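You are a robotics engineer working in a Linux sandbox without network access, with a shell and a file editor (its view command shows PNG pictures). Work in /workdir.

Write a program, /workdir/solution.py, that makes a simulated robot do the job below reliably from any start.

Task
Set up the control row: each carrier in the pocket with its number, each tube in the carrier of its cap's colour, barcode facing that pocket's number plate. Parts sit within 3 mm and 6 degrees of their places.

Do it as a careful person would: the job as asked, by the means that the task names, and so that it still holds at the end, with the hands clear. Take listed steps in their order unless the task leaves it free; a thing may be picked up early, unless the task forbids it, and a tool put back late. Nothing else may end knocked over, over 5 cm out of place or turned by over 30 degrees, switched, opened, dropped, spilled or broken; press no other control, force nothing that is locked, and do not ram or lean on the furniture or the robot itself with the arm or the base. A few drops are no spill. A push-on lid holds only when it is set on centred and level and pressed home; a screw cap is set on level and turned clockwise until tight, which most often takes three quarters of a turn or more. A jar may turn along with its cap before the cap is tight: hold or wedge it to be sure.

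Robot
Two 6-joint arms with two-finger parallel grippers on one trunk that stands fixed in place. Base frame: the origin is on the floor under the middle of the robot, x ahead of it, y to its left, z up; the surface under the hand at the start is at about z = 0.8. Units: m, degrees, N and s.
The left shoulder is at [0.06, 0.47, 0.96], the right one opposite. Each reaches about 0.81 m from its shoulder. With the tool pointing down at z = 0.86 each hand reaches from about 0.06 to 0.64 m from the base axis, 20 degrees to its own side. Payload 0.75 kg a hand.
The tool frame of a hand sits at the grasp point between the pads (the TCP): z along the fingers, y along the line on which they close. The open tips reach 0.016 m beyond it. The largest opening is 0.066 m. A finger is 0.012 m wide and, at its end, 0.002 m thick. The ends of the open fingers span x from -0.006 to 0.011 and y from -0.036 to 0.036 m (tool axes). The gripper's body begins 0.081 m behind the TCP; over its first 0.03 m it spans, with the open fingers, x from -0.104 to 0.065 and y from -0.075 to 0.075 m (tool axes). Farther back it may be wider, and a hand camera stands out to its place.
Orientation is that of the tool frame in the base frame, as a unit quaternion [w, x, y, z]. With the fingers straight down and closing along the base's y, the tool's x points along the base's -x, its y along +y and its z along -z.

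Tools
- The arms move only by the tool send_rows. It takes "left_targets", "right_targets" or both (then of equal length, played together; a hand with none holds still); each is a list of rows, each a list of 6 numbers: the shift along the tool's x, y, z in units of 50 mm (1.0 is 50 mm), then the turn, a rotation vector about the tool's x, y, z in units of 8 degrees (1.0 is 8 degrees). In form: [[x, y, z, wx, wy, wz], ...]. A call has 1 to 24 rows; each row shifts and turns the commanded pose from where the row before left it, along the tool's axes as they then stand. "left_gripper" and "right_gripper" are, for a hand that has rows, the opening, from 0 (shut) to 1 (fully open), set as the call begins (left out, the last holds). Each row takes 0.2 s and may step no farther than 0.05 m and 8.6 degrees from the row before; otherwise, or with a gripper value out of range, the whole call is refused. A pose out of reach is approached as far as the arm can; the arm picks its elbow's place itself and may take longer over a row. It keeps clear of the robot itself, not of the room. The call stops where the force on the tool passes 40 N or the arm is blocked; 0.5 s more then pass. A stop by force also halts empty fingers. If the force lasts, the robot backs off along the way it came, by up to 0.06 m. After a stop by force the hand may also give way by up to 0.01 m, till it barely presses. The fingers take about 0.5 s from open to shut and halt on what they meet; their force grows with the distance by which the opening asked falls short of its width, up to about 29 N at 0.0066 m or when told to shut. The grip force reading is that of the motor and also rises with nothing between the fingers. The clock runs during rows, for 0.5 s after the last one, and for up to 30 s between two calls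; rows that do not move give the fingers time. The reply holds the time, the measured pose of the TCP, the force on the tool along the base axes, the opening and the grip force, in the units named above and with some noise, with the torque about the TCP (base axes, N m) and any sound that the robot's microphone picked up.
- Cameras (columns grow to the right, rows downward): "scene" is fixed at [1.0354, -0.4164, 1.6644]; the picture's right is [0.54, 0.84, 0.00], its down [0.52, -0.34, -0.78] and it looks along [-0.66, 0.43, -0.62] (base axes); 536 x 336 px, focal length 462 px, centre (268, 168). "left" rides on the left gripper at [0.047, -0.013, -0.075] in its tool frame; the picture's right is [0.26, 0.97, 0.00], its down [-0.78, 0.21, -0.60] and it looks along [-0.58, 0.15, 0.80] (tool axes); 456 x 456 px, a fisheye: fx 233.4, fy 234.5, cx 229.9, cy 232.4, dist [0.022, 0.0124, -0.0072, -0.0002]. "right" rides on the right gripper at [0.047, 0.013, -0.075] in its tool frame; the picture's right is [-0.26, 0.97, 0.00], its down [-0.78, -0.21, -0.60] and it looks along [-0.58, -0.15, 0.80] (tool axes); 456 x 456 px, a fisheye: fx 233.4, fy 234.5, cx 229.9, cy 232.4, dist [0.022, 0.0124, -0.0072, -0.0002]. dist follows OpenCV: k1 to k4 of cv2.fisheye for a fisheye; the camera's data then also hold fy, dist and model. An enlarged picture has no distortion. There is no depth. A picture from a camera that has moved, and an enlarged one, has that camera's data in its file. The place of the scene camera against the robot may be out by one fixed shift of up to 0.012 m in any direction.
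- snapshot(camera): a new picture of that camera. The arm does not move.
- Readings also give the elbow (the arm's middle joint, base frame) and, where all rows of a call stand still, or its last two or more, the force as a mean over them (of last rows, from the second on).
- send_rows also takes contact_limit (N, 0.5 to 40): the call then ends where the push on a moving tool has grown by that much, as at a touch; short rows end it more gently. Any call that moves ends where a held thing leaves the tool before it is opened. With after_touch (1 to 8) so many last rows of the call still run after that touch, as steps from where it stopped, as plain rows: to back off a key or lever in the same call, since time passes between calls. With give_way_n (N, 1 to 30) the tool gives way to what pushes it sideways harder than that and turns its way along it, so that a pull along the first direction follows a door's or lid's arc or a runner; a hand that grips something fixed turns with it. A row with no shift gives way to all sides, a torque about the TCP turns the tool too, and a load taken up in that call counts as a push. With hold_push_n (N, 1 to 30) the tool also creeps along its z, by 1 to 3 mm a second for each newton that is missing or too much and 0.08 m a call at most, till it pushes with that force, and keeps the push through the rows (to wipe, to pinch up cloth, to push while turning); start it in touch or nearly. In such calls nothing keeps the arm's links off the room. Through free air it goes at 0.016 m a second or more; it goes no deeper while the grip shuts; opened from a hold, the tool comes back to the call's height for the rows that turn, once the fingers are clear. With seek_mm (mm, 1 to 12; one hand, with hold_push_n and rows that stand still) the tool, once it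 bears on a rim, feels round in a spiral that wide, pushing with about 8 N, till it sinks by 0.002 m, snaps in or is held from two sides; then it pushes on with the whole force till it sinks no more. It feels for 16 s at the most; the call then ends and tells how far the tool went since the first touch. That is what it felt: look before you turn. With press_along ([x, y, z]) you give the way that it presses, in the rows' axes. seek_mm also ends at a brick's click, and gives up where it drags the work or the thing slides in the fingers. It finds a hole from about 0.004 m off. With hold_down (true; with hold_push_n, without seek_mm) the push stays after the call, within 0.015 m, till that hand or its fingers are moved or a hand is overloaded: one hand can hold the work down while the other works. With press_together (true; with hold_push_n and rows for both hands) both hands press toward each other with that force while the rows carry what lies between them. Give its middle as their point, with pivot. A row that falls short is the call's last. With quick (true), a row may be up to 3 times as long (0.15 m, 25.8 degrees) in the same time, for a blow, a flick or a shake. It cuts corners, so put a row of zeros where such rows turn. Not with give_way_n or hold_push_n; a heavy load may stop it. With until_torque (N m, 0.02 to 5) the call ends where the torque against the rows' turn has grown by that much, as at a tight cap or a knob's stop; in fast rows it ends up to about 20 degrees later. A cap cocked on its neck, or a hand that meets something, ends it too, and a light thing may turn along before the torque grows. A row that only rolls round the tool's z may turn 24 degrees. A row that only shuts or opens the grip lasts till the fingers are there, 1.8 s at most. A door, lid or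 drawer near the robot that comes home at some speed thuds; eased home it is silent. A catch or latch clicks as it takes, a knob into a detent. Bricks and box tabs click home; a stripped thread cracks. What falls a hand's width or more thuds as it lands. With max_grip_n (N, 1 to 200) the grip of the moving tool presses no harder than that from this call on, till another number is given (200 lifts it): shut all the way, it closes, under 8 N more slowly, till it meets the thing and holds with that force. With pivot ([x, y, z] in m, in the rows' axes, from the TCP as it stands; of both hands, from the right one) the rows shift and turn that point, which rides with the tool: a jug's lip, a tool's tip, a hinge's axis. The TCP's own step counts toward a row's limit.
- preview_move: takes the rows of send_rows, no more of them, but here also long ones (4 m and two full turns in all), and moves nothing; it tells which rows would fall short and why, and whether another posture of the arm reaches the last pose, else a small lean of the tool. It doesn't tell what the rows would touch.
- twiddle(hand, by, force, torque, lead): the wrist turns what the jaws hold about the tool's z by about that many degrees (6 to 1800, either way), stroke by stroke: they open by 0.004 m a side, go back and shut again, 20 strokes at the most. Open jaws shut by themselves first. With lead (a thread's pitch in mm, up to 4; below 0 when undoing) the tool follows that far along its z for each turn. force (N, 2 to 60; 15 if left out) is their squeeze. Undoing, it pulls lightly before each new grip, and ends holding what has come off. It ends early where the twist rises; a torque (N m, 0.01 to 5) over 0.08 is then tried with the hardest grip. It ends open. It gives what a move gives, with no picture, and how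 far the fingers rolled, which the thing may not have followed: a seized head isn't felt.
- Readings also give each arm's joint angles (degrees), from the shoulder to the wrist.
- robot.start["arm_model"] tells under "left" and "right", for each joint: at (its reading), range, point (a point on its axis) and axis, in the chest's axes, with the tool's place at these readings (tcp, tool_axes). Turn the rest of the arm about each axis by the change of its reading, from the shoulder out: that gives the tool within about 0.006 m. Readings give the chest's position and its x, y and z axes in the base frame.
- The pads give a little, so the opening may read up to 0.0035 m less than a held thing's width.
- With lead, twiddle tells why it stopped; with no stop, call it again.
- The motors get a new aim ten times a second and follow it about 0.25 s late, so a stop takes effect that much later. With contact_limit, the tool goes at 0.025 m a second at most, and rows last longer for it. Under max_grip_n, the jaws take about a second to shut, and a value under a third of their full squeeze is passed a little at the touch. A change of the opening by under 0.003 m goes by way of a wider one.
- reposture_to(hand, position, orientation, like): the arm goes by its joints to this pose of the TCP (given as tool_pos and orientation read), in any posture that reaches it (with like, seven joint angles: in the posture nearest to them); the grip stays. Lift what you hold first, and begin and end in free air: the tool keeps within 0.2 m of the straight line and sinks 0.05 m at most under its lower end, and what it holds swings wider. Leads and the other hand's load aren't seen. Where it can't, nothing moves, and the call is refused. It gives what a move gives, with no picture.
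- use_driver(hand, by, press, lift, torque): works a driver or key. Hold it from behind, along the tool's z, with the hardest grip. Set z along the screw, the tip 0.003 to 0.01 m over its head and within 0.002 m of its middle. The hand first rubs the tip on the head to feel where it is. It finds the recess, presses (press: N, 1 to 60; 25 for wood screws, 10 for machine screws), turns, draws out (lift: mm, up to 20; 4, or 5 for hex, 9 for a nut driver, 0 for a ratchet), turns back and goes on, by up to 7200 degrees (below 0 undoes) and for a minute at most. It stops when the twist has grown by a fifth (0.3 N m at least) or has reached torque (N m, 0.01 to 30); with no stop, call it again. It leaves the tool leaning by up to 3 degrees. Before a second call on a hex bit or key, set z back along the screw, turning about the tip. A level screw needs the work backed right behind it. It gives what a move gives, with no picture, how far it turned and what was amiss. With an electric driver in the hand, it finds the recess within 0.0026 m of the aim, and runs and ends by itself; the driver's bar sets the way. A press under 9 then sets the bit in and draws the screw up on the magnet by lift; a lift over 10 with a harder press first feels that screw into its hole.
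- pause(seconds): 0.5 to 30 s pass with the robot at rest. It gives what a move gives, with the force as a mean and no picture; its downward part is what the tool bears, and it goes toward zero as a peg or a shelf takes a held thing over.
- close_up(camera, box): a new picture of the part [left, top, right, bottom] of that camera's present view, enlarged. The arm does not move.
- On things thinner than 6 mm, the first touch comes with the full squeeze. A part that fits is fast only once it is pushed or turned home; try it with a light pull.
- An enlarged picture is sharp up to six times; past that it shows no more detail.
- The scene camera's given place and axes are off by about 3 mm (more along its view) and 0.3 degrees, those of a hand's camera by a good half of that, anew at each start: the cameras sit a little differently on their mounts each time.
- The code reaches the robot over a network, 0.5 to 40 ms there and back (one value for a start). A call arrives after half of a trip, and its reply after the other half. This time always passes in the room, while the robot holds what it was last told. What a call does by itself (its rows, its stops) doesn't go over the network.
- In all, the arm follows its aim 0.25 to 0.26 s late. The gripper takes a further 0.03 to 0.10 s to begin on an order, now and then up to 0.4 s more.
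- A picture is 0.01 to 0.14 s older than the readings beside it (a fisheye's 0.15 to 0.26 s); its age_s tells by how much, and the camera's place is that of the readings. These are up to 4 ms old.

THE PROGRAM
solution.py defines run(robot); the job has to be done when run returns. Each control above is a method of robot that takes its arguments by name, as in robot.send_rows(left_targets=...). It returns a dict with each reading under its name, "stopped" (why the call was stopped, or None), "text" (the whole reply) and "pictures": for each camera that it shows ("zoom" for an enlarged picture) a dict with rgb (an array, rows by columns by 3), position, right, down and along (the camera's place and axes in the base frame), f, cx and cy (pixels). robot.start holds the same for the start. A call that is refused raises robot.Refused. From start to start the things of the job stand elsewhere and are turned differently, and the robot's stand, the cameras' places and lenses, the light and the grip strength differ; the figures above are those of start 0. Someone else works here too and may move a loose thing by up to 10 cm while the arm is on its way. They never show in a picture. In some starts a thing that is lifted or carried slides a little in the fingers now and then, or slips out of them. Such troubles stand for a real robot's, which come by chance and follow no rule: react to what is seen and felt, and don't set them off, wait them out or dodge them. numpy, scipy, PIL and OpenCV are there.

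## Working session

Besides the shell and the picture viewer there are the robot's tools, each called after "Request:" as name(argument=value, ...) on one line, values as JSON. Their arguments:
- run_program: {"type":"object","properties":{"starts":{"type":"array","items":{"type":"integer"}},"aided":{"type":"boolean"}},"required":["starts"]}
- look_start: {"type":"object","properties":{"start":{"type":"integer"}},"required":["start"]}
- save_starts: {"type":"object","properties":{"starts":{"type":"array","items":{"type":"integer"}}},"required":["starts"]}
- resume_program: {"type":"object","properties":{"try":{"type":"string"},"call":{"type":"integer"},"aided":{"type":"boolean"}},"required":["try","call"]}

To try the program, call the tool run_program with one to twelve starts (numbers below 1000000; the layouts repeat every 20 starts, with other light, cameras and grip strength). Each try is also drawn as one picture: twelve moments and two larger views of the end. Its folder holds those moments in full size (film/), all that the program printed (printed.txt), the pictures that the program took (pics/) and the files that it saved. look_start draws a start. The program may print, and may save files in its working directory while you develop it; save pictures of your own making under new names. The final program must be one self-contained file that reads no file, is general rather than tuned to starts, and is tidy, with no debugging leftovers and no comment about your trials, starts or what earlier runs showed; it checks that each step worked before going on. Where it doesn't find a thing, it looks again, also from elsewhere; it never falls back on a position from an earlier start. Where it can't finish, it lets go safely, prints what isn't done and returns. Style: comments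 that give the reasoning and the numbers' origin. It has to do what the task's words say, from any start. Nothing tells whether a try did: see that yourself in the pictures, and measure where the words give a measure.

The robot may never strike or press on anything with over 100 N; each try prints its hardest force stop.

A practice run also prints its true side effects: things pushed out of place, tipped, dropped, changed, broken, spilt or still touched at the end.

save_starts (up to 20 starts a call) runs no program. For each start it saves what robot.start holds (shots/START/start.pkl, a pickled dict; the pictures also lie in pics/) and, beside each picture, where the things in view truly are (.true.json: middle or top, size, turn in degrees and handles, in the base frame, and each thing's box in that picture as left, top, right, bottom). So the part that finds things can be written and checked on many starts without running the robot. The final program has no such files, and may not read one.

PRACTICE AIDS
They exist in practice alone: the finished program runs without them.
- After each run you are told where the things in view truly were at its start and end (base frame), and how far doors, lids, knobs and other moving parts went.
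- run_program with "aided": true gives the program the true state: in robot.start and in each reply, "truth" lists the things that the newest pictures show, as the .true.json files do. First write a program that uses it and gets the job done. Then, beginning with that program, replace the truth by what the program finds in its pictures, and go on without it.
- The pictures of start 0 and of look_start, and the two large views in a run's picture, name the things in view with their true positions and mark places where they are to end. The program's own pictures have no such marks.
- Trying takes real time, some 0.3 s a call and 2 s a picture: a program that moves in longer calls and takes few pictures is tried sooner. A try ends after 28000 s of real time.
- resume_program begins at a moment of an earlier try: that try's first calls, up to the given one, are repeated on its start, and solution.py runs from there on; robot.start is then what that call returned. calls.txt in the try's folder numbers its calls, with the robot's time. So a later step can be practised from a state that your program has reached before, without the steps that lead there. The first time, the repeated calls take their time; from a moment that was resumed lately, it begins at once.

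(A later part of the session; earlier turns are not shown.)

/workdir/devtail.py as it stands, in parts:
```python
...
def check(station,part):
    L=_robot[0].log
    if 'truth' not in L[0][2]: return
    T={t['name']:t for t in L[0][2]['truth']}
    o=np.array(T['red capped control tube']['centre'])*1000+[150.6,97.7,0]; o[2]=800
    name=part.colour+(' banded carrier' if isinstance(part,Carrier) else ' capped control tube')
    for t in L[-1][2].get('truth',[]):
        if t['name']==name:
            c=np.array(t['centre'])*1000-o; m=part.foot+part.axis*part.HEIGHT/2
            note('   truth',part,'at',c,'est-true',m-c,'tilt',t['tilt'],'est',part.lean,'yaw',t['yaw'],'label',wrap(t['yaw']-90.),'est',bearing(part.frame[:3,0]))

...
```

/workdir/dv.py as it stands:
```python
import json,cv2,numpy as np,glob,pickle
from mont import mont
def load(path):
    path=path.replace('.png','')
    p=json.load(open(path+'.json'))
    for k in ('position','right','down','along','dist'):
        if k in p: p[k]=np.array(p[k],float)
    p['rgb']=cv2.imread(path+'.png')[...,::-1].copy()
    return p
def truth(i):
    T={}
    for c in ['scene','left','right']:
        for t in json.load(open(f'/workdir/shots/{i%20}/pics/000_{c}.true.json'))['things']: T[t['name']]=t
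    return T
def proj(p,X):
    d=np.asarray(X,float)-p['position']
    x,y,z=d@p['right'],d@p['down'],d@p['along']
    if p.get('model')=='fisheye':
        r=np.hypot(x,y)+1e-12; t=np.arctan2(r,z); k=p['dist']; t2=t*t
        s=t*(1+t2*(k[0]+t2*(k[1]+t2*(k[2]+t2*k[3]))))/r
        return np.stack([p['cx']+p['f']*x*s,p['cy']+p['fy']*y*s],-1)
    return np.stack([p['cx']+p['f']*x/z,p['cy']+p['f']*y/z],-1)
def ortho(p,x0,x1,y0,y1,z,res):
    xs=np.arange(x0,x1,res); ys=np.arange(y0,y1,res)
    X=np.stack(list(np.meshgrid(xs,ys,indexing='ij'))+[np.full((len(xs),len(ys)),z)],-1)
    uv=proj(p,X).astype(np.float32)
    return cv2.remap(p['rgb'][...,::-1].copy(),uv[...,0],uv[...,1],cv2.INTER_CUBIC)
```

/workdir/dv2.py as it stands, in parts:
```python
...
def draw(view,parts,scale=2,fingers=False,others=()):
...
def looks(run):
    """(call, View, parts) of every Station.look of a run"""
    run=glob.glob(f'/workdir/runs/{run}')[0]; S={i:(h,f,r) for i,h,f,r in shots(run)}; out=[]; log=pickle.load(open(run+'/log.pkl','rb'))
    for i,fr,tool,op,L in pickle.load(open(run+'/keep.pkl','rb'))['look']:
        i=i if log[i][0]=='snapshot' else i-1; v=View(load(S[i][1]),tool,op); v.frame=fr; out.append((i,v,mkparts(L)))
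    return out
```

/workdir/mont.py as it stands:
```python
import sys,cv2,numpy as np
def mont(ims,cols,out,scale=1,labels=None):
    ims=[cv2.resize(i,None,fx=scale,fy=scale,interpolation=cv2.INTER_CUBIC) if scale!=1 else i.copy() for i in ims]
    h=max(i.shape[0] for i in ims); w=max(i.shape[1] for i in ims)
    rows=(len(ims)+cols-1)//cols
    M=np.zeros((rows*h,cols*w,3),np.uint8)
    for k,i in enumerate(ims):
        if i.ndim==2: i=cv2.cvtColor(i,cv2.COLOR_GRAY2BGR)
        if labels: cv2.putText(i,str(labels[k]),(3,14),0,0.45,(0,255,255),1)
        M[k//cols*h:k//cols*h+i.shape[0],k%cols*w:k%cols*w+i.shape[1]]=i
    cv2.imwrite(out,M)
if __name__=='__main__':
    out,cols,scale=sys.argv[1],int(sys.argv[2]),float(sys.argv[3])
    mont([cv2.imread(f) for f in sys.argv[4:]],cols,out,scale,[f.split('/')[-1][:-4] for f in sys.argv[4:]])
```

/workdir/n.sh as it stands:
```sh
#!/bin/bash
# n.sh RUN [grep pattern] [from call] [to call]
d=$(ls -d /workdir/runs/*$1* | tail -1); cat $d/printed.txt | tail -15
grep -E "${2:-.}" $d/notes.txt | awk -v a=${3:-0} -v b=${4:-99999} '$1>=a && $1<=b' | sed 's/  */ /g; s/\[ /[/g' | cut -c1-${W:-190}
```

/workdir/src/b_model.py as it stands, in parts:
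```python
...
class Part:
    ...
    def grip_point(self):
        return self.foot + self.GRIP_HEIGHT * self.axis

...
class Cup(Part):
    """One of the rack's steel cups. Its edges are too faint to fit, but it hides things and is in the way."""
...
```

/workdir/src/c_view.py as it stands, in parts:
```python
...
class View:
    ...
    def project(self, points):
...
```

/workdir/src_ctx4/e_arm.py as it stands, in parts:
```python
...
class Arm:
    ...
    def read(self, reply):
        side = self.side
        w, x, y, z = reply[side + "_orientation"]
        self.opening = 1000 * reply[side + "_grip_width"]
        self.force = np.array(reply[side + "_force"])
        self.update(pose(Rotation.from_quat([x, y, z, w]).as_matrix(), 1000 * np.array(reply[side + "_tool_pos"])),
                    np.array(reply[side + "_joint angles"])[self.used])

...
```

Request:
run_program(starts=[0,8,12,18,19,3], aided=true)

```text
start 0: the program ran to its end; ended at 700 s after 512 calls; force stops 0; side effects: none; picture: runs/019_start0/film.png
truly, at the start (base frame, m): red banded carrier middle [0.265, 0.175, 0.823], turned -127.0 degrees; yellow banded carrier middle [0.332, 0.175, 0.823], turned 11.0 degrees; green banded carrier middle [0.345, 0.098, 0.823], turned -117.0 degrees; blue banded carrier middle [0.358, 0.021, 0.823], turned 151.0 degrees; grey banded carrier middle [0.436, 0.216, 0.823], turned 11.0 degrees; red capped control tube middle [0.305, -0.078, 0.845], turned -40.0 degrees; yellow capped control tube middle [0.305, -0.166, 0.845], turned -125.0 degrees; green capped control tube middle [0.305, -0.034, 0.845], turned -80.0 degrees; blue capped control tube middle [0.305, -0.122, 0.845], turned -155.0 degrees; far left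 drawer middle [0.378, -0.006, 0.626], slid to 0.0 (shut 0.0, open 0.36)
truly, at the end (base frame, m): red banded carrier middle [0.468, 0.135, 0.828], turned -118.0 degrees; yellow banded carrier middle [0.459, 0.078, 0.828], turned 1.0 degrees; green banded carrier middle [0.456, 0.019, 0.828], turned -134.0 degrees; blue banded carrier middle [0.459, -0.038, 0.828], turned 171.0 degrees; grey banded carrier middle [0.468, -0.096, 0.828], turned -12.0 degrees; red capped control tube middle [0.468, 0.135, 0.863], turned -90.0 degrees; yellow capped control tube middle [0.46, 0.078, 0.863], turned -90.0 degrees; green capped control tube middle [0.456, 0.019, 0.863], turned -88.0 degrees; blue capped control tube middle [0.46, -0.038, 0.863], turned -90.0 degrees; flat-top tube carrier middle [0.559, -0.546, 0.913], turned -65.0 degrees; sample tube middle [0.61, -0.539, 0.946], turned -30.0 degrees; funnel-mouth tube carrier middle [0.61, -0.539, 0.913], turned -80.0 degrees
truly, parts that move: far left drawer slides from 0 (shut) to 360 (open) mm: 0 at the start, 0 to 0 on the way, 0 at the end; middle left drawer slides from 0 (shut) to 360 (open) mm: 0 at the start, 0 to 0 on the way, 0 at the end
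Trouble: the green tube slipped out of the fingers.
Trouble: the yellow tube slipped out of the fingers.
The control row is set up.

start 8: the program ran to its end; ended at 644 s after 475 calls; force stops 0; side effects: none; picture: runs/019_start8/film.png
truly, at the start (base frame, m): red banded carrier middle [0.377, 0.039, 0.823], turned -66.0 degrees; yellow banded carrier middle [0.33, 0.184, 0.823], turned 82.0 degrees; green banded carrier middle [0.365, 0.124, 0.823], turned 173.0 degrees; blue banded carrier middle [0.308, -0.046, 0.823], turned -83.0 degrees; grey banded carrier middle [0.428, 0.182, 0.823], turned -41.0 degrees; red capped control tube middle [0.355, -0.128, 0.845], turned -40.0 degrees; yellow capped control tube middle [0.355, -0.216, 0.845], turned -125.0 degrees; green capped control tube middle [0.355, -0.084, 0.845], turned -80.0 degrees; blue capped control tube middle [0.355, -0.172, 0.845], turned -155.0 degrees
truly, at the end (base frame, m): red banded carrier middle [0.518, 0.085, 0.828], turned -56.0 degrees; yellow banded carrier middle [0.509, 0.028, 0.828], turned 87.0 degrees; green banded carrier middle [0.506, -0.029, 0.828], turned 175.0 degrees; blue banded carrier middle [0.509, -0.087, 0.828], turned -105.0 degrees; grey banded carrier middle [0.518, -0.146, 0.828], turned -61.0 degrees; red capped control tube middle [0.517, 0.085, 0.863], turned -92.0 degrees; yellow capped control tube middle [0.51, 0.028, 0.863], turned -91.0 degrees; green capped control tube middle [0.507, -0.029, 0.863], turned -91.0 degrees; blue capped control tube middle [0.509, -0.087, 0.863], turned -90.0 degrees; flat-top tube carrier middle [0.609, -0.596, 0.913], turned -65.0 degrees; sample tube middle [0.66, -0.589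, 0.946], turned -30.0 degrees
truly, parts that move: far left drawer slides from 0 (shut) to 360 (open) mm: 0 at the start, 0 to 0 on the way, 0 at the end
Trouble: the blue tube slipped out of the fingers.
Trouble: the red tube slipped out of the fingers.
The control row is set up.

start 12: the program ran to its end; ended at 790 s after 539 calls; force stops 0; side effects: none; picture: runs/019_start12/film.png
truly, at the start (base frame, m): red banded carrier middle [0.326, 0.05, 0.823], turned -116.0 degrees; yellow banded carrier middle [0.269, 0.192, 0.823], turned 87.0 degrees; green banded carrier middle [0.418, -0.183, 0.823], turned 175.0 degrees; blue banded carrier middle [0.382, 0.132, 0.823], turned 138.0 degrees; grey banded carrier middle [0.364, 0.228, 0.823], turned -67.0 degrees; red capped control tube middle [0.305, -0.078, 0.845], turned -40.0 degrees; yellow capped control tube middle [0.305, -0.166, 0.845], turned -125.0 degrees; green capped control tube middle [0.305, -0.034, 0.845], turned -80.0 degrees; blue capped control tube middle [0.305, -0.122, 0.845], turned -155.0 degrees; far left drawer middle [0.378, -0.006, 0.626], slid to 0.0 (shut 0.0, open 0.36)
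truly, at the end (base frame, m): red banded carrier middle [0.468, 0.135, 0.828], turned -57.0 degrees; yellow banded carrier middle [0.457, 0.078, 0.828], turned 89.0 degrees; green banded carrier middle [0.456, 0.02, 0.828], turned 175.0 degrees; blue banded carrier middle [0.459, -0.039, 0.828], turned 158.0 degrees; grey banded carrier middle [0.468, -0.095, 0.828], turned -127.0 degrees; red capped control tube middle [0.469, 0.135, 0.863], turned -90.0 degrees; yellow capped control tube middle [0.457, 0.078, 0.863], turned -90.0 degrees; green capped control tube middle [0.456, 0.019, 0.863], turned -92.0 degrees; blue capped control tube middle [0.459, -0.039, 0.863], turned -90.0 degrees; flat-top tube carrier middle [0.559, -0.546, 0.913], turned -65.0 degrees; sample tube middle [0.61, -0.539, 0.946], turned -30.0 degrees; funnel-mouth tube carrier middle [0.61, -0.539, 0.913], turned -80.0 degrees
truly, parts that move: far left drawer slides from 0 (shut) to 360 (open) mm: 0 at the start, 0 to 0 on the way, 0 at the end; middle left drawer slides from 0 (shut) to 360 (open) mm: 0 at the start, 0 to 0 on the way, 0 at the end
Trouble: the red carrier slipped out of the fingers.
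Trouble: the red tube slipped out of the fingers.
Trouble: the yellow tube slipped out of the fingers.
The control row is set up.

start 18: the program ran to its end; ended at 601 s after 394 calls; force stops 0; side effects: none; picture: runs/019_start18/film.png
truly, at the start (base frame, m): red banded carrier middle [0.42, 0.141, 0.823], turned -179.0 degrees; yellow banded carrier middle [0.353, -0.01, 0.823], turned -34.0 degrees; green banded carrier middle [0.444, -0.229, 0.823], turned 67.0 degrees; blue banded carrier middle [0.356, 0.086, 0.823], turned -4.0 degrees; grey banded carrier middle [0.534, 0.175, 0.823], turned 90.0 degrees; red capped control tube middle [0.355, -0.128, 0.845], turned -40.0 degrees; yellow capped control tube middle [0.355, -0.216, 0.845], turned -125.0 degrees; green capped control tube middle [0.355, -0.084, 0.845], turned -80.0 degrees; blue capped control tube middle [0.355, -0.172, 0.845], turned -155.0 degrees; far left drawer middle [0.428, -0.056, 0.626], slid to 0.0 (shut 0.0, open 0.36); pack of surface wipes middle [0.42, -0.05, 0.609], turned -93.0 degrees
truly, at the end (base frame, m): red banded carrier middle [0.518, 0.085, 0.828], turned -179.0 degrees; yellow banded carrier middle [0.509, 0.029, 0.828], turned -43.0 degrees; green banded carrier middle [0.506, -0.029, 0.828], turned 76.0 degrees; blue banded carrier middle [0.507, -0.089, 0.828], turned -18.0 degrees; grey banded carrier middle [0.518, -0.145, 0.828], turned 55.0 degrees; red capped control tube middle [0.518, 0.085, 0.863], turned -90.0 degrees; yellow capped control tube middle [0.508, 0.029, 0.863], turned -91.0 degrees; green capped control tube middle [0.483, -0.063, 0.818], turned -83.0 degrees; blue capped control tube middle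 [0.507, -0.088, 0.863], turned -90.0 degrees; flat-top tube carrier middle [0.609, -0.596, 0.913], turned -65.0 degrees; sample tube middle [0.66, -0.589, 0.946], turned -30.0 degrees; funnel-mouth tube carrier middle [0.66, -0.589, 0.913], turned -80.0 degrees
truly, parts that move: far left drawer slides from 0 (shut) to 360 (open) mm: 0 at the start, 0 to 0 on the way, 0 at the end
Trouble: the green carrier slipped out of the fingers.
Trouble: the blue tube is not where it was.
Trouble: the green tube slipped out of the fingers.
Trouble: the red tube slipped out of the fingers.
Not done: green tube.

start 19: the program ran to its end; ended at 805 s after 429 calls; force stops 0; side effects: none; picture: runs/019_start19/film.png
truly, at the start (base frame, m): red banded carrier middle [0.456, -0.165, 0.823], turned 170.0 degrees; yellow banded carrier middle [0.397, 0.131, 0.823], turned 136.0 degrees; green banded carrier middle [0.518, 0.111, 0.823], turned 5.0 degrees; blue banded carrier middle [0.385, -0.062, 0.823], turned -98.0 degrees; grey banded carrier middle [0.426, 0.059, 0.823], turned 112.0 degrees; red capped control tube middle [0.405, -0.178, 0.845], turned -40.0 degrees; yellow capped control tube middle [0.405, -0.266, 0.845], turned -125.0 degrees; green capped control tube middle [0.405, -0.134, 0.845], turned -80.0 degrees; blue capped control tube middle [0.405, -0.222, 0.845], turned -155.0 degrees
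truly, at the end (base frame, m): red banded carrier middle [0.568, 0.036, 0.828], turned -136.0 degrees; yellow banded carrier middle [0.558, -0.022, 0.828], turned 123.0 degrees; green banded carrier middle [0.555, -0.079, 0.828], turned 1.0 degrees; blue banded carrier middle [0.558, -0.138, 0.828], turned -103.0 degrees; grey banded carrier middle [0.567, -0.196, 0.828], turned 140.0 degrees; red capped control tube middle [0.405, -0.178, 0.845], turned -40.0 degrees; yellow capped control tube middle [0.519, -0.08, 0.845], turned -97.0 degrees; green capped control tube middle [0.555, -0.078, 0.863], turned -88.0 degrees; blue capped control tube middle [0.558, -0.138, 0.863], turned -90.0 degrees
truly, parts that move: far left drawer slides from 0 (shut) to 360 (open) mm: 0 at the start, 0 to 0 on the way, 0 at the end; middle left drawer slides from 0 (shut) to 360 (open) mm: 0 at the start, 0 to 0 on the way, 0 at the end
Trouble: the grey carrier slipped out of the fingers.
Trouble: the grey carrier is not where it was.
Trouble: the blue tube is not where it was.
Trouble: the yellow tube slipped out of the fingers.
Trouble: the right arm does not reach there.
Trouble: the right arm does not reach there.
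Trouble: the right arm does not reach there.
Trouble: the right arm does not reach there.
Trouble: the right arm does not reach there.
Trouble: the right arm does not reach there.
Trouble: the right arm does not reach there.
Trouble: the right arm does not reach there.
Trouble: the right arm does not reach there.
Trouble: the right arm does not reach there.
Trouble: the right arm does not reach there.
Trouble: the right arm does not reach there.
Trouble: the right arm does not reach there.
Trouble: the right arm does not reach there.
Trouble: the right arm does not reach there.
Trouble: the right arm does not reach there.
Trouble: the right arm does not reach there.
Trouble: the right arm does not reach there.
Trouble: the right arm does not reach there.
Trouble: the right arm does not reach there.
Trouble: the right arm does not reach there.
Trouble: the right arm does not reach there.
Trouble: the right arm does not reach there.
Trouble: the right arm does not reach there.
Trouble: the right arm does not reach there.
Trouble: the right arm does not reach there.
Trouble: the right arm does not reach there.
Trouble: the right arm does not reach there.
Trouble: the right arm does not reach there.
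Trouble: the right arm does not reach there.
Trouble: the right arm does not reach there.
Trouble: the right arm does not reach there.
Trouble: the right arm does not reach there.
Trouble: the right arm does not reach there.
Trouble: the right arm does not reach there.
Trouble: the right arm does not reach there.
Trouble: the right arm does not reach there.
Trouble: the right arm does not reach there.
Trouble: the right arm does not reach there.
Trouble: the right arm does not reach there.
Trouble: the right arm does not reach there.
Trouble: the right arm does not reach there.
Not done: red tube, yellow tube.

start 3: the program ran to its end; ended at 126 s after 87 calls; force stops 0; side effects: none; picture: runs/019_start3/film.png
truly, at the start (base frame, m): red banded carrier middle [0.339, 0.081, 0.823], turned -82.0 degrees; yellow banded carrier middle [0.458, 0.236, 0.823], turned 101.0 degrees; green banded carrier middle [0.38, 0.236, 0.823], turned 71.0 degrees; blue banded carrier middle [0.359, 0.009, 0.823], turned 42.0 degrees; grey banded carrier middle [0.39, -0.144, 0.823], turned -9.0 degrees; red capped control tube middle [0.305, -0.078, 0.845], turned -40.0 degrees; yellow capped control tube middle [0.305, -0.166, 0.845], turned -125.0 degrees; green capped control tube middle [0.305, -0.034, 0.845], turned -80.0 degrees; blue capped control tube middle [0.305, -0.122, 0.845], turned -155.0 degrees; far left drawer middle [0.378, -0.006, 0.626], slid to 0.0 (shut 0.0, open 0.36)
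truly, at the end (base frame, m): red banded carrier middle [0.468, 0.135, 0.828], turned -72.0 degrees; yellow banded carrier middle [0.457, 0.077, 0.828], turned 76.0 degrees; green banded carrier middle [0.37, 0.075, 0.823], turned 125.0 degrees; blue banded carrier middle [0.359, 0.009, 0.823], turned 42.0 degrees; grey banded carrier middle [0.39, -0.144, 0.823], turned -9.0 degrees; red capped control tube middle [0.305, -0.078, 0.845], turned -40.0 degrees; yellow capped control tube middle [0.305, -0.166, 0.845], turned -125.0 degrees; green capped control tube middle [0.305, -0.034, 0.845], turned -80.0 degrees; blue capped control tube middle [0.305, -0.122, 0.845], turned -155.0 degrees; flat-top tube carrier middle [0.559, -0.546, 0.913], turned -65.0 degrees; far left drawer middle [0.378, -0.006, 0.626], slid to 0.0 (shut 0.0, open 0.36); sample tube middle [0.61, -0.539, 0.946], turned -30.0 degrees; funnel-mouth tube carrier middle [0.61, -0.539, 0.913], turned -80.0 degrees
truly, parts that move: far left drawer slides from 0 (shut) to 360 (open) mm: 0 at the start, 0 to 0 on the way, 0 at the end; middle left drawer slides from 0 (shut) to 360 (open) mm: 0 at the start, 0 to 0 on the way, 0 at the end
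Trouble: the green carrier slipped out of the fingers.
f not self.step():
           ~~~~~~~~~^^
  File "solution.py", line 1862, in step
    self.hunt()
    ~~~~~~~~~^^
  File "solution.py", line 1788, in hunt
    self.survey(place, sideways)
    ~~~~~~~~~~~^^^^^^^^^^^^^^^^^
  File "solution.py", line 1602, in survey
    return self.station.look(self.arm)
           ~~~~~~~~~~~~~~~~~^^^^^^^^^^
  File "solution.py", line 1266, in look
    self.search(view)
    ~~~~~~~~~~~^^^^^^
  File "solution.py", line 1307, in search
    self.add(part)
    ~~~~~~~~^^^^^^
  File "solution.py", line 1317, in add
    check(self, part)  #D
    ~~~~~^^^^^^^^^^^^
  File "solution.py", line 1933, in check
    name=part.colour+(' banded carrier' if isinstance(part,Carrier) else ' capped control tube')
         ~~~~~~~~~~~^^~~~~~~~~~~~~~~~~~~~~~~~~~~~~~~~~~~~~~~~~~~~~~~~~~~~~~~~~~~~~~~~~~~~~~~~~~~
TypeError: unsupported operand type(s) for +: 'NoneType' and 'str'
```

```bash
cd /workdir; sed -i "s/    if 'truth' not in L\[0\]\[2\]: return/    if 'truth' not in L[0][2] or not part.colour: return/" devtail.py; sed -i 's/cat $d\/printed.txt | tail -15/uniq -c $d\/printed.txt | tail -${P:-0}/' n.sh; W=170 ./n.sh 019_start19 'PLAN|TROUBLE|DROP|forget|add|PLACED|MISSING' | uniq -f1 | head -75
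```

```text
4 add blue carrier [-170.4 17.3 -0.0] 0.00 44 1.00
4 add red carrier [-99.4 -85.1 -0.0] 0.00 44 1.00
4 add yellow tube [-151.4 -186.1 5.0] 0.00 37 1.00
4 add blue tube [-151.3 -142.1 5.0] 0.00 37 0.95
4 add red tube [-151.2 -97.9 5.0] 0.00 38 0.92
4 add green tube [-150.9 -53.9 5.0] 0.00 36 0.94
6 add grey carrier [-129.0 138.5 -0.0] 0.00 44 1.00
6 add green carrier [-37.4 190.2 -0.0] 0.00 44 1.00
6 add yellow carrier [-157.8 209.3 -0.0] 0.00 44 1.00
15 PLAN blue carrier right blue pocket [3.0 -58.0 4.3] [0.00 0.00 1.00] cost 2.75 tilt 24 40 35
40 PLACED blue carrier blue pocket [-1.13 -0.62 0.00] 0.00 0.89 0.00
40 PLAN grey carrier right grey pocket [12.0 -116.0 4.3] [0.00 0.00 1.00] cost 2.83 tilt 30 55 40
52 DROP grey carrier [-58.4 3.3 37.8]
55 TROUBLE the grey carrier slipped out of the fingers
59 forget grey carrier
59 add grey carrier [-58.2 8.9 1.5] 0.47 45 0.89
59 PLAN grey carrier right grey pocket [12.0 -116.0 4.3] [0.00 0.00 1.00] cost 0.79 tilt 18 45 45
62 forget grey carrier
62 TROUBLE the grey carrier is not where it was
64 add grey carrier [-57.2 3.5 3.3] 0.96 47 1.00
64 PLAN grey carrier right grey pocket [12.0 -116.0 4.3] [0.00 0.00 1.00] cost 1.20 tilt 24 10 45
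88 PLACED grey carrier grey pocket [-0.69 0.35 0.00] 0.00 0.94 0.00
88 PLAN yellow carrier right yellow pocket [3.0 58.0 4.3] [0.00 0.00 1.00] cost 6.33 tilt 42 60 45
115 PLACED yellow carrier yellow pocket [-0.03 -0.56 0.00] 0.00 0.81 0.00
115 PLAN green carrier left None [-185.0 100.0 0.0] [0.00 0.00 1.00] cost 10.27 tilt 18 -40 -50
144 PLACED green carrier None [0.52 -1.31 0.00] 0.00 0.94 0.00
144 PLAN green carrier right green pocket [0.0 0.0 4.3] [0.00 0.00 1.00] cost 4.94 tilt 30 60 65
169 PLACED green carrier green pocket [-1.14 0.09 0.00] 0.00 0.86 0.00
169 PLAN red carrier right None [-185.0 60.0 0.0] [0.00 0.00 1.00] cost 13.27 tilt 6 -5 50
190 PLACED red carrier None [-0.51 0.44 0.00] 0.00 0.77 0.00
190 PLAN red carrier left red pocket [12.0 116.0 4.3] [0.00 0.00 1.00] cost 6.45 tilt 36 -40 -40
222 PLACED red carrier red pocket [0.76 0.01 0.00] 0.00 0.94 0.00
222 PLAN blue tube right blue carrier [1.6 -58.9 22.4] [0.00 0.00 1.00] cost 5.60 tilt 30 10 10
228 PLAN blue tube right blue carrier [1.6 -58.9 22.4] [0.00 0.00 1.00] cost 2.04 tilt 30 -60 5
237 forget blue tube
237 TROUBLE the blue tube is not where it was
240 add blue tube [-150.0 -143.0 5.0] 0.00 41 0.76
240 PLAN blue tube right blue carrier [1.9 -58.4 22.4] [0.00 0.00 1.00] cost 3.64 tilt 30 10 10
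244 PLAN blue tube right blue carrier [1.9 -58.4 22.4] [0.00 0.00 1.00] cost 2.48 tilt 30 -10 55
276 PLACED blue tube blue carrier [-0.00 0.30 0.00] 0.20 0.83 0.32
276 PLAN green tube right green carrier [-1.2 0.4 22.3] [0.00 0.00 1.00] cost 4.77 tilt 42 10 10
280 PLAN green tube right green carrier [-1.2 0.5 22.3] [0.00 0.00 1.00] cost 2.29 tilt 42 15 5
314 PLACED green tube green carrier [-0.30 0.67 0.00] 0.31 0.64 -1.60
314 PLAN yellow tube right yellow carrier [3.3 57.9 22.4] [0.00 0.00 1.00] cost 7.63 tilt 48 10 10
318 PLAN yellow tube right yellow carrier [3.4 57.9 22.4] [0.00 0.00 1.00] cost 3.59 tilt 48 -15 20
332 DROP yellow tube [-36.4 0.5 58.8]
335 TROUBLE the yellow tube slipped out of the fingers
338 forget yellow tube
338 MISSING yellow tube [3.7 58.5]
341 add yellow tube [-35.0 0.7 4.6] 0.51 64 0.78
341 PLAN red tube right red carrier [13.7 116.0 22.4] [0.00 0.00 1.00] cost 10.75 tilt 60 25 25
345 PLAN red tube right red carrier [13.4 116.1 22.3] [0.00 0.00 1.00] cost 7.23 tilt 54 80 30
346 TROUBLE the right arm does not reach there
347 PLAN red tube right red carrier [13.5 116.0 22.3] [0.00 0.00 1.00] cost 7.23 tilt 54 80 30
348 TROUBLE the right arm does not reach there
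349 PLAN red tube right red carrier [13.5 116.0 22.3] [0.00 0.00 1.00] cost 7.23 tilt 54 80 30
350 TROUBLE the right arm does not reach there
351 PLAN red tube right red carrier [13.4 116.1 22.3] [0.00 0.00 1.00] cost 7.23 tilt 54 80 30
352 TROUBLE the right arm does not reach there
353 PLAN red tube right red carrier [13.3 116.1 22.3] [0.00 0.00 1.00] cost 7.23 tilt 54 80 30
354 TROUBLE the right arm does not reach there
355 PLAN red tube right red carrier [13.2 116.2 22.2] [0.00 0.00 1.00] cost 7.23 tilt 54 80 30
356 TROUBLE the right arm does not reach there
357 PLAN red tube right red carrier [13.3 116.2 22.2] [0.00 0.00 1.00] cost 7.23 tilt 54 80 30
358 TROUBLE the right arm does not reach there
359 PLAN red tube right red carrier [13.2 116.3 22.2] [0.00 0.00 1.00] cost 7.23 tilt 54 80 30
360 TROUBLE the right arm does not reach there
361 PLAN red tube right red carrier [13.1 116.2 22.2] [0.00 0.00 1.00] cost 7.23 tilt 54 80 30
362 TROUBLE the right arm does not reach there
363 PLAN red tube right red carrier [13.2 116.3 22.2] [0.00 0.00 1.00] cost 7.24 tilt 54 80 30
364 TROUBLE the right arm does not reach there
365 PLAN red tube right red carrier [13.1 116.3 22.2] [0.00 0.00 1.00] cost 7.24 tilt 54 80 30
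366 TROUBLE the right arm does not reach there
367 PLAN red tube right red carrier [13.1 116.3 22.2] [0.00 0.00 1.00] cost 7.24 tilt 54 80 30
368 TROUBLE the right arm does not reach there
```

```bash
cd /workdir; W=230 ./n.sh 019_start19 . 228 238; W=230 ./n.sh 019_start19 . 341 348; W=230 ./n.sh 019_start18 'PLAN|TROUBLE|DROP|forget|add|PLACED|MISSING' 150 | cut -c1-150; python3 - <<'E'
import pickle
L=pickle.load(open('/workdir/runs/019_start19/log.pkl','rb')); print(L[0][2]['arm_model']['right']['range'], L[346][2]['right_joint angles'])
E
```

```text
228 inspect blue tube -65.57 True 87 0.69 [-1.9 -0.5 0.1 -0.6 0.8 -65.5] facing 68.00
228 truth blue tube at [-150.6 -141.7 45.0] est-true [-0.55 -1.03 0.02] tilt 0 est 0.98 yaw -155.00 label 115.00 est 114.49
228 PLAN blue tube right blue carrier [1.6 -58.9 22.4] [0.00 0.00 1.00] cost 2.04 tilt 30 -60 5
229 route right [-153.2 -144.4 124.6] [-151.5 -141.1 124.1] bow [0.00 0.00 0.00] top 124.57 cost 278.58
230 go right by [1.7 3.3 -0.4 -0.4 -0.1 -69.6] miss [-0.17 -0.72 1.55 0.05 0.11 -0.09] dq [-0.12 -0.13 -0.11 0.10 0.16 -0.13] lag [-0.36 -0.34 -0.82 0.24 0.10 -0.04] F [-7.0 -8.7 -1.2]
231 look right SOUND [0.52 1.09 0.20 0.03 -0.01 0.02] bluP30:1.00 greP66:0.91 bluC42:0.95 yelT28:0.89 bluT56:0.54 redT39:0.69 greC58:0.90
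231 truth blue tube at [-150.6 -141.7 45.0] est-true [0.00 -1.23 0.01] tilt 0 est 0.98 yaw -155.00 label 115.00 est 114.49
232 inspect blue tube -4.53 True 117 0.62 [0.63 0.39 0.01 0.29 -0.57 -0.47] facing 2.73
232 truth blue tube at [-150.6 -141.7 45.0] est-true [0.23 -1.05 0.02] tilt 0 est 0.44 yaw -155.00 label 115.00 est 114.02
233 go right by [-0.4 -2.1 -15.3 -0.1 0.1 -0.2] miss [-0.98 1.81 0.69 -0.02 0.27 0.09] dq [0.34 0.14 -0.27 -0.12 0.41 0.06] lag [0.01 -0.13 -0.25 -0.33 0.11 0.09] F [-0.6 1.3 3.6]
234 go right by [-0.95 1.81 0.69 -0.02 0.27 0.09] miss [-0.3 1.6 2.4 0.4 0.2 0.1] dq [0.19 -0.33 0.08 -0.07 -0.18 0.02] lag [0.23 -0.46 -0.17 -0.33 -0.07 0.08] F [-1.6 -5.1 1.0]
235 look right SOUND [0.09 0.16 0.23 -0.02 -0.01 -0.01] bluP28:1.00 greP68:1.00 yelT21:0.86 bluT55:0.53 redT41:0.71 greC28:0.86
235 truth blue tube at [-150.6 -141.7 45.0] est-true [0.40 -1.16 0.00] tilt 0 est 0.44 yaw -155.00 label 115.00 est 114.02
236 go right by [-0.0 1.4 -16.3 0.3 0.2 0.1] miss [1.19 -0.37 0.23 1.02 -0.62 0.36] dq [-0.17 -0.15 0.12 -0.02 -0.36 0.06] lag [0.05 -0.35 -0.75 0.08 -0.46 0.12] F [-5.2 -7.6 1.0]
237 look right SOUND [-0.04 -0.15 -0.20 0.02 0.02 0.01] bluP26:0.92 greP56:0.96 yelT24:0.96 bluT56:0.50 redT43:0.74
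237 forget blue tube
237 TROUBLE the blue tube is not where it was
238 go right by [0.0 0.0 2.1 0.0 0.0 0.0] miss [0.22 -0.50 1.58 -0.27 0.02 0.04] dq [0.00 -0.13 -0.04 -0.15 0.23 -0.15] lag [0.03 -1.81 -0.62 -0.10 0.27 -0.25] F [2.8 3.5 -5.8]
341 look right SOUND [0.23 0.07 0.28 0.09 -0.06 -0.02] redP68:0.96 yelP65:0.91 greP67:0.81 bluP66:0.92 greP64:0.89 bluC70:0.93 redC33:0.91 greT21:0.10 greC71:0.45 yelC85:0.91 greC73:0.90 bluT29:0.76
341 add yellow tube [-35.0 0.7 4.6] 0.51 64 0.78
341 truth yellow tube at [-36.6 0.3 45.0] est-true [1.39 0.06 -0.41] tilt 0 est 0.51 yaw -97.00 label 173.00 est -7.24
341 PLAN red tube right red carrier [13.7 116.0 22.4] [0.00 0.00 1.00] cost 10.75 tilt 60 25 25
342 route right [-82.6 27.8 133.6] [-154.8 -99.6 124.0] bow [0.00 0.00 0.00] top 133.58 cost 146.71
343 go right by [-72.2 -127.3 -9.6 10.0 -22.8 5.1] miss [-0.2 -0.1 -4.1 -0.2 -0.1 0.2] dq [0.03 0.62 0.23 -1.17 0.37 1.06] lag [-0.21 -1.23 -0.08 -1.18 0.49 0.89] F [4.9 7.9 -3.7]
344 look right SOUND [0.53 0.43 -0.20 0.33 0.04 -0.13] redP62:0.73 yelP62:0.81 greP53:0.81 greP70:0.91 bluC74:0.89 redC89:0.92 redT41:0.88 greT28:0.86 greC52:0.83 yelC88:0.85 greC74:0.91 bluT54:0.94 yelT69:0.80
344 truth red tube at [-150.6 -97.7 45.0] est-true [0.64 -0.01 0.02] tilt 0 est 0.02 yaw -40.00 label -130.00 est 180.00
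345 inspect red tube 48.28 True 123 0.68 [-1.3 0.6 0.1 0.4 0.8 50.5] facing 33.40
345 truth red tube at [-150.6 -97.7 45.0] est-true [-0.10 0.50 0.07] tilt 0 est 0.87 yaw -40.00 label -130.00 est -129.46
345 PLAN red tube right red carrier [13.4 116.1 22.3] [0.00 0.00 1.00] cost 7.23 tilt 54 80 30
346 route right [-154.2 -99.9 128.0] [-151.1 -102.2 124.2] bow [17.7 -17.7 0.0] top 128.01 cost 524.77
346 TROUBLE the right arm does not reach there
347 look right SOUND [-0.39 -0.05 -0.10 -0.06 -0.07 0.11] redP62:0.76 yelP63:0.79 greP52:0.79 greP70:0.89 bluC75:0.89 redC88:0.89 redT53:0.83 greT28:0.89 greC52:0.79 yelC88:0.84 greC74:0.86 bluT54:0.93 yelT69:0.80
347 PLAN red tube right red carrier [13.5 116.0 22.3] [0.00 0.00 1.00] cost 7.23 tilt 54 80 30
348 route right [-154.8 -100.5 128.7] [-150.9 -102.6 124.2] bow [17.7 -17.7 0.0] top 128.75 cost 507.58
348 TROUBLE the right arm does not reach there
160 PLACED grey carrier None [-0.49 -1.64 0.00] 0.00 0.89 0.00
160 PLAN grey carrier right grey pocket [12.0 -116.0 4.3] [0.00 0.00 1.00] cost 2.32 tilt 18 55 45
185 PLACED grey carrier grey pocket [0.85 0.45 0.00] 0.00 1.00 0.00
185 PLAN blue tube right blue carrier [2.4 -58.5 22.5] [0.00 0.00 1.00] cost 3.77 tilt 30 5 5
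189 PLAN blue tube right blue carrier [2.4 -58.5 22.5] [0.00 0.00 1.00] cost 2.43 tilt 30 -55 10
197 forget blue tube
197 TROUBLE the blue tube is not where it was
200 add blue tube [-150.1 -142.8 5.0] 0.00 41 0.73
200 PLAN blue tube right blue carrier [2.6 -58.2 22.5] [0.00 0.00 1.00] cost 3.70 tilt 30 10 10
204 PLAN blue tube right blue carrier [2.6 -58.2 22.5] [0.00 0.00 1.00] cost 2.43 tilt 30 -10 55
238 PLACED blue tube blue carrier [-0.74 0.56 0.00] 0.17 0.86 0.08
238 PLAN green tube right green carrier [0.9 1.4 22.3] [0.00 0.00 1.00] cost 5.15 tilt 42 10 10
242 PLAN green tube right green carrier [0.8 1.3 22.3] [0.00 0.00 1.00] cost 2.38 tilt 30 55 45
256 DROP green tube [-28.8 -10.3 60.9]
259 TROUBLE the green tube slipped out of the fingers
262 forget green tube
262 MISSING green tube [1.40 1.02]
265 add green tube [-58.1 -38.6 6.0] 78.43 54 0.85
265 PLAN yellow tube right yellow carrier [3.2 58.2 22.4] [0.00 0.00 1.00] cost 6.92 tilt 48 20 20
269 PLAN yellow tube right yellow carrier [3.2 58.2 22.4] [0.00 0.00 1.00] cost 3.07 tilt 42 5 40
310 PLACED yellow tube yellow carrier [-0.90 0.17 0.00] 0.13 0.87 0.28
310 PLAN red tube left red carrier [12.6 115.5 22.4] [0.00 0.00 1.00] cost 8.20 tilt 42 -55 -55
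328 DROP red tube [-109.3 -35.8 41.0]
331 TROUBLE the red tube slipped out of the fingers
334 forget red tube
334 MISSING red tube [12.3 115.4]
337 MISSING red tube (5, 130)
339 MISSING red tube (5, 15)
341 add red tube [-111.2 -34.2 -0.2] 0.30 64 1.00
341 PLAN red tube right red carrier [12.6 115.5 22.4] [0.00 0.00 1.00] cost 16.89 tilt 60 115 20
347 PLAN red tube left red carrier [12.5 115.4 22.3] [0.00 0.00 1.00] cost 7.44 tilt 42 -15 -65
384 PLACED red tube red carrier [0.89 0.22 0.00] 0.61 0.92 0.39
[[-175.0, 175.0], [-104.0, 70.0], [0.0, 0.0], [2.0, 178.0], [-175.0, 175.0], [-105.0, 126.0], [-175.0, 175.0]] [52.4, 6.2, 0.0, 132.7, -129.1, 27.4, 138.8]
```

```bash
cd /workdir; cat > /tmp/a.py <<'E'
exec(open('/workdir/dv2.py').read())
ims=[]
for run,ks in (('019_start19',(231,235)),('019_start18',(195,))):
  for i,v,P in looks(run):
    if i in ks:
        t=[p for p in P if str(p)=='blue tube'][0]
        cups=[Cup((-150.6,y)) for y in (-53.7,-97.7,-141.7,-185.7)]
        u=(v.project(t.grip_point[None]-[0,0,20])[0]*3).astype(int)
        for ps in ([],[t]):
            im=draw(v,ps,3,others=cups); ims.append(im[max(u[1]-230,0):max(u[1]-230,0)+460,u[0]-130:u[0]+130])
cv2.imwrite('v/a.png',np.hstack(ims))
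E
python3 /tmp/a.py
```

```text
(no output)
```

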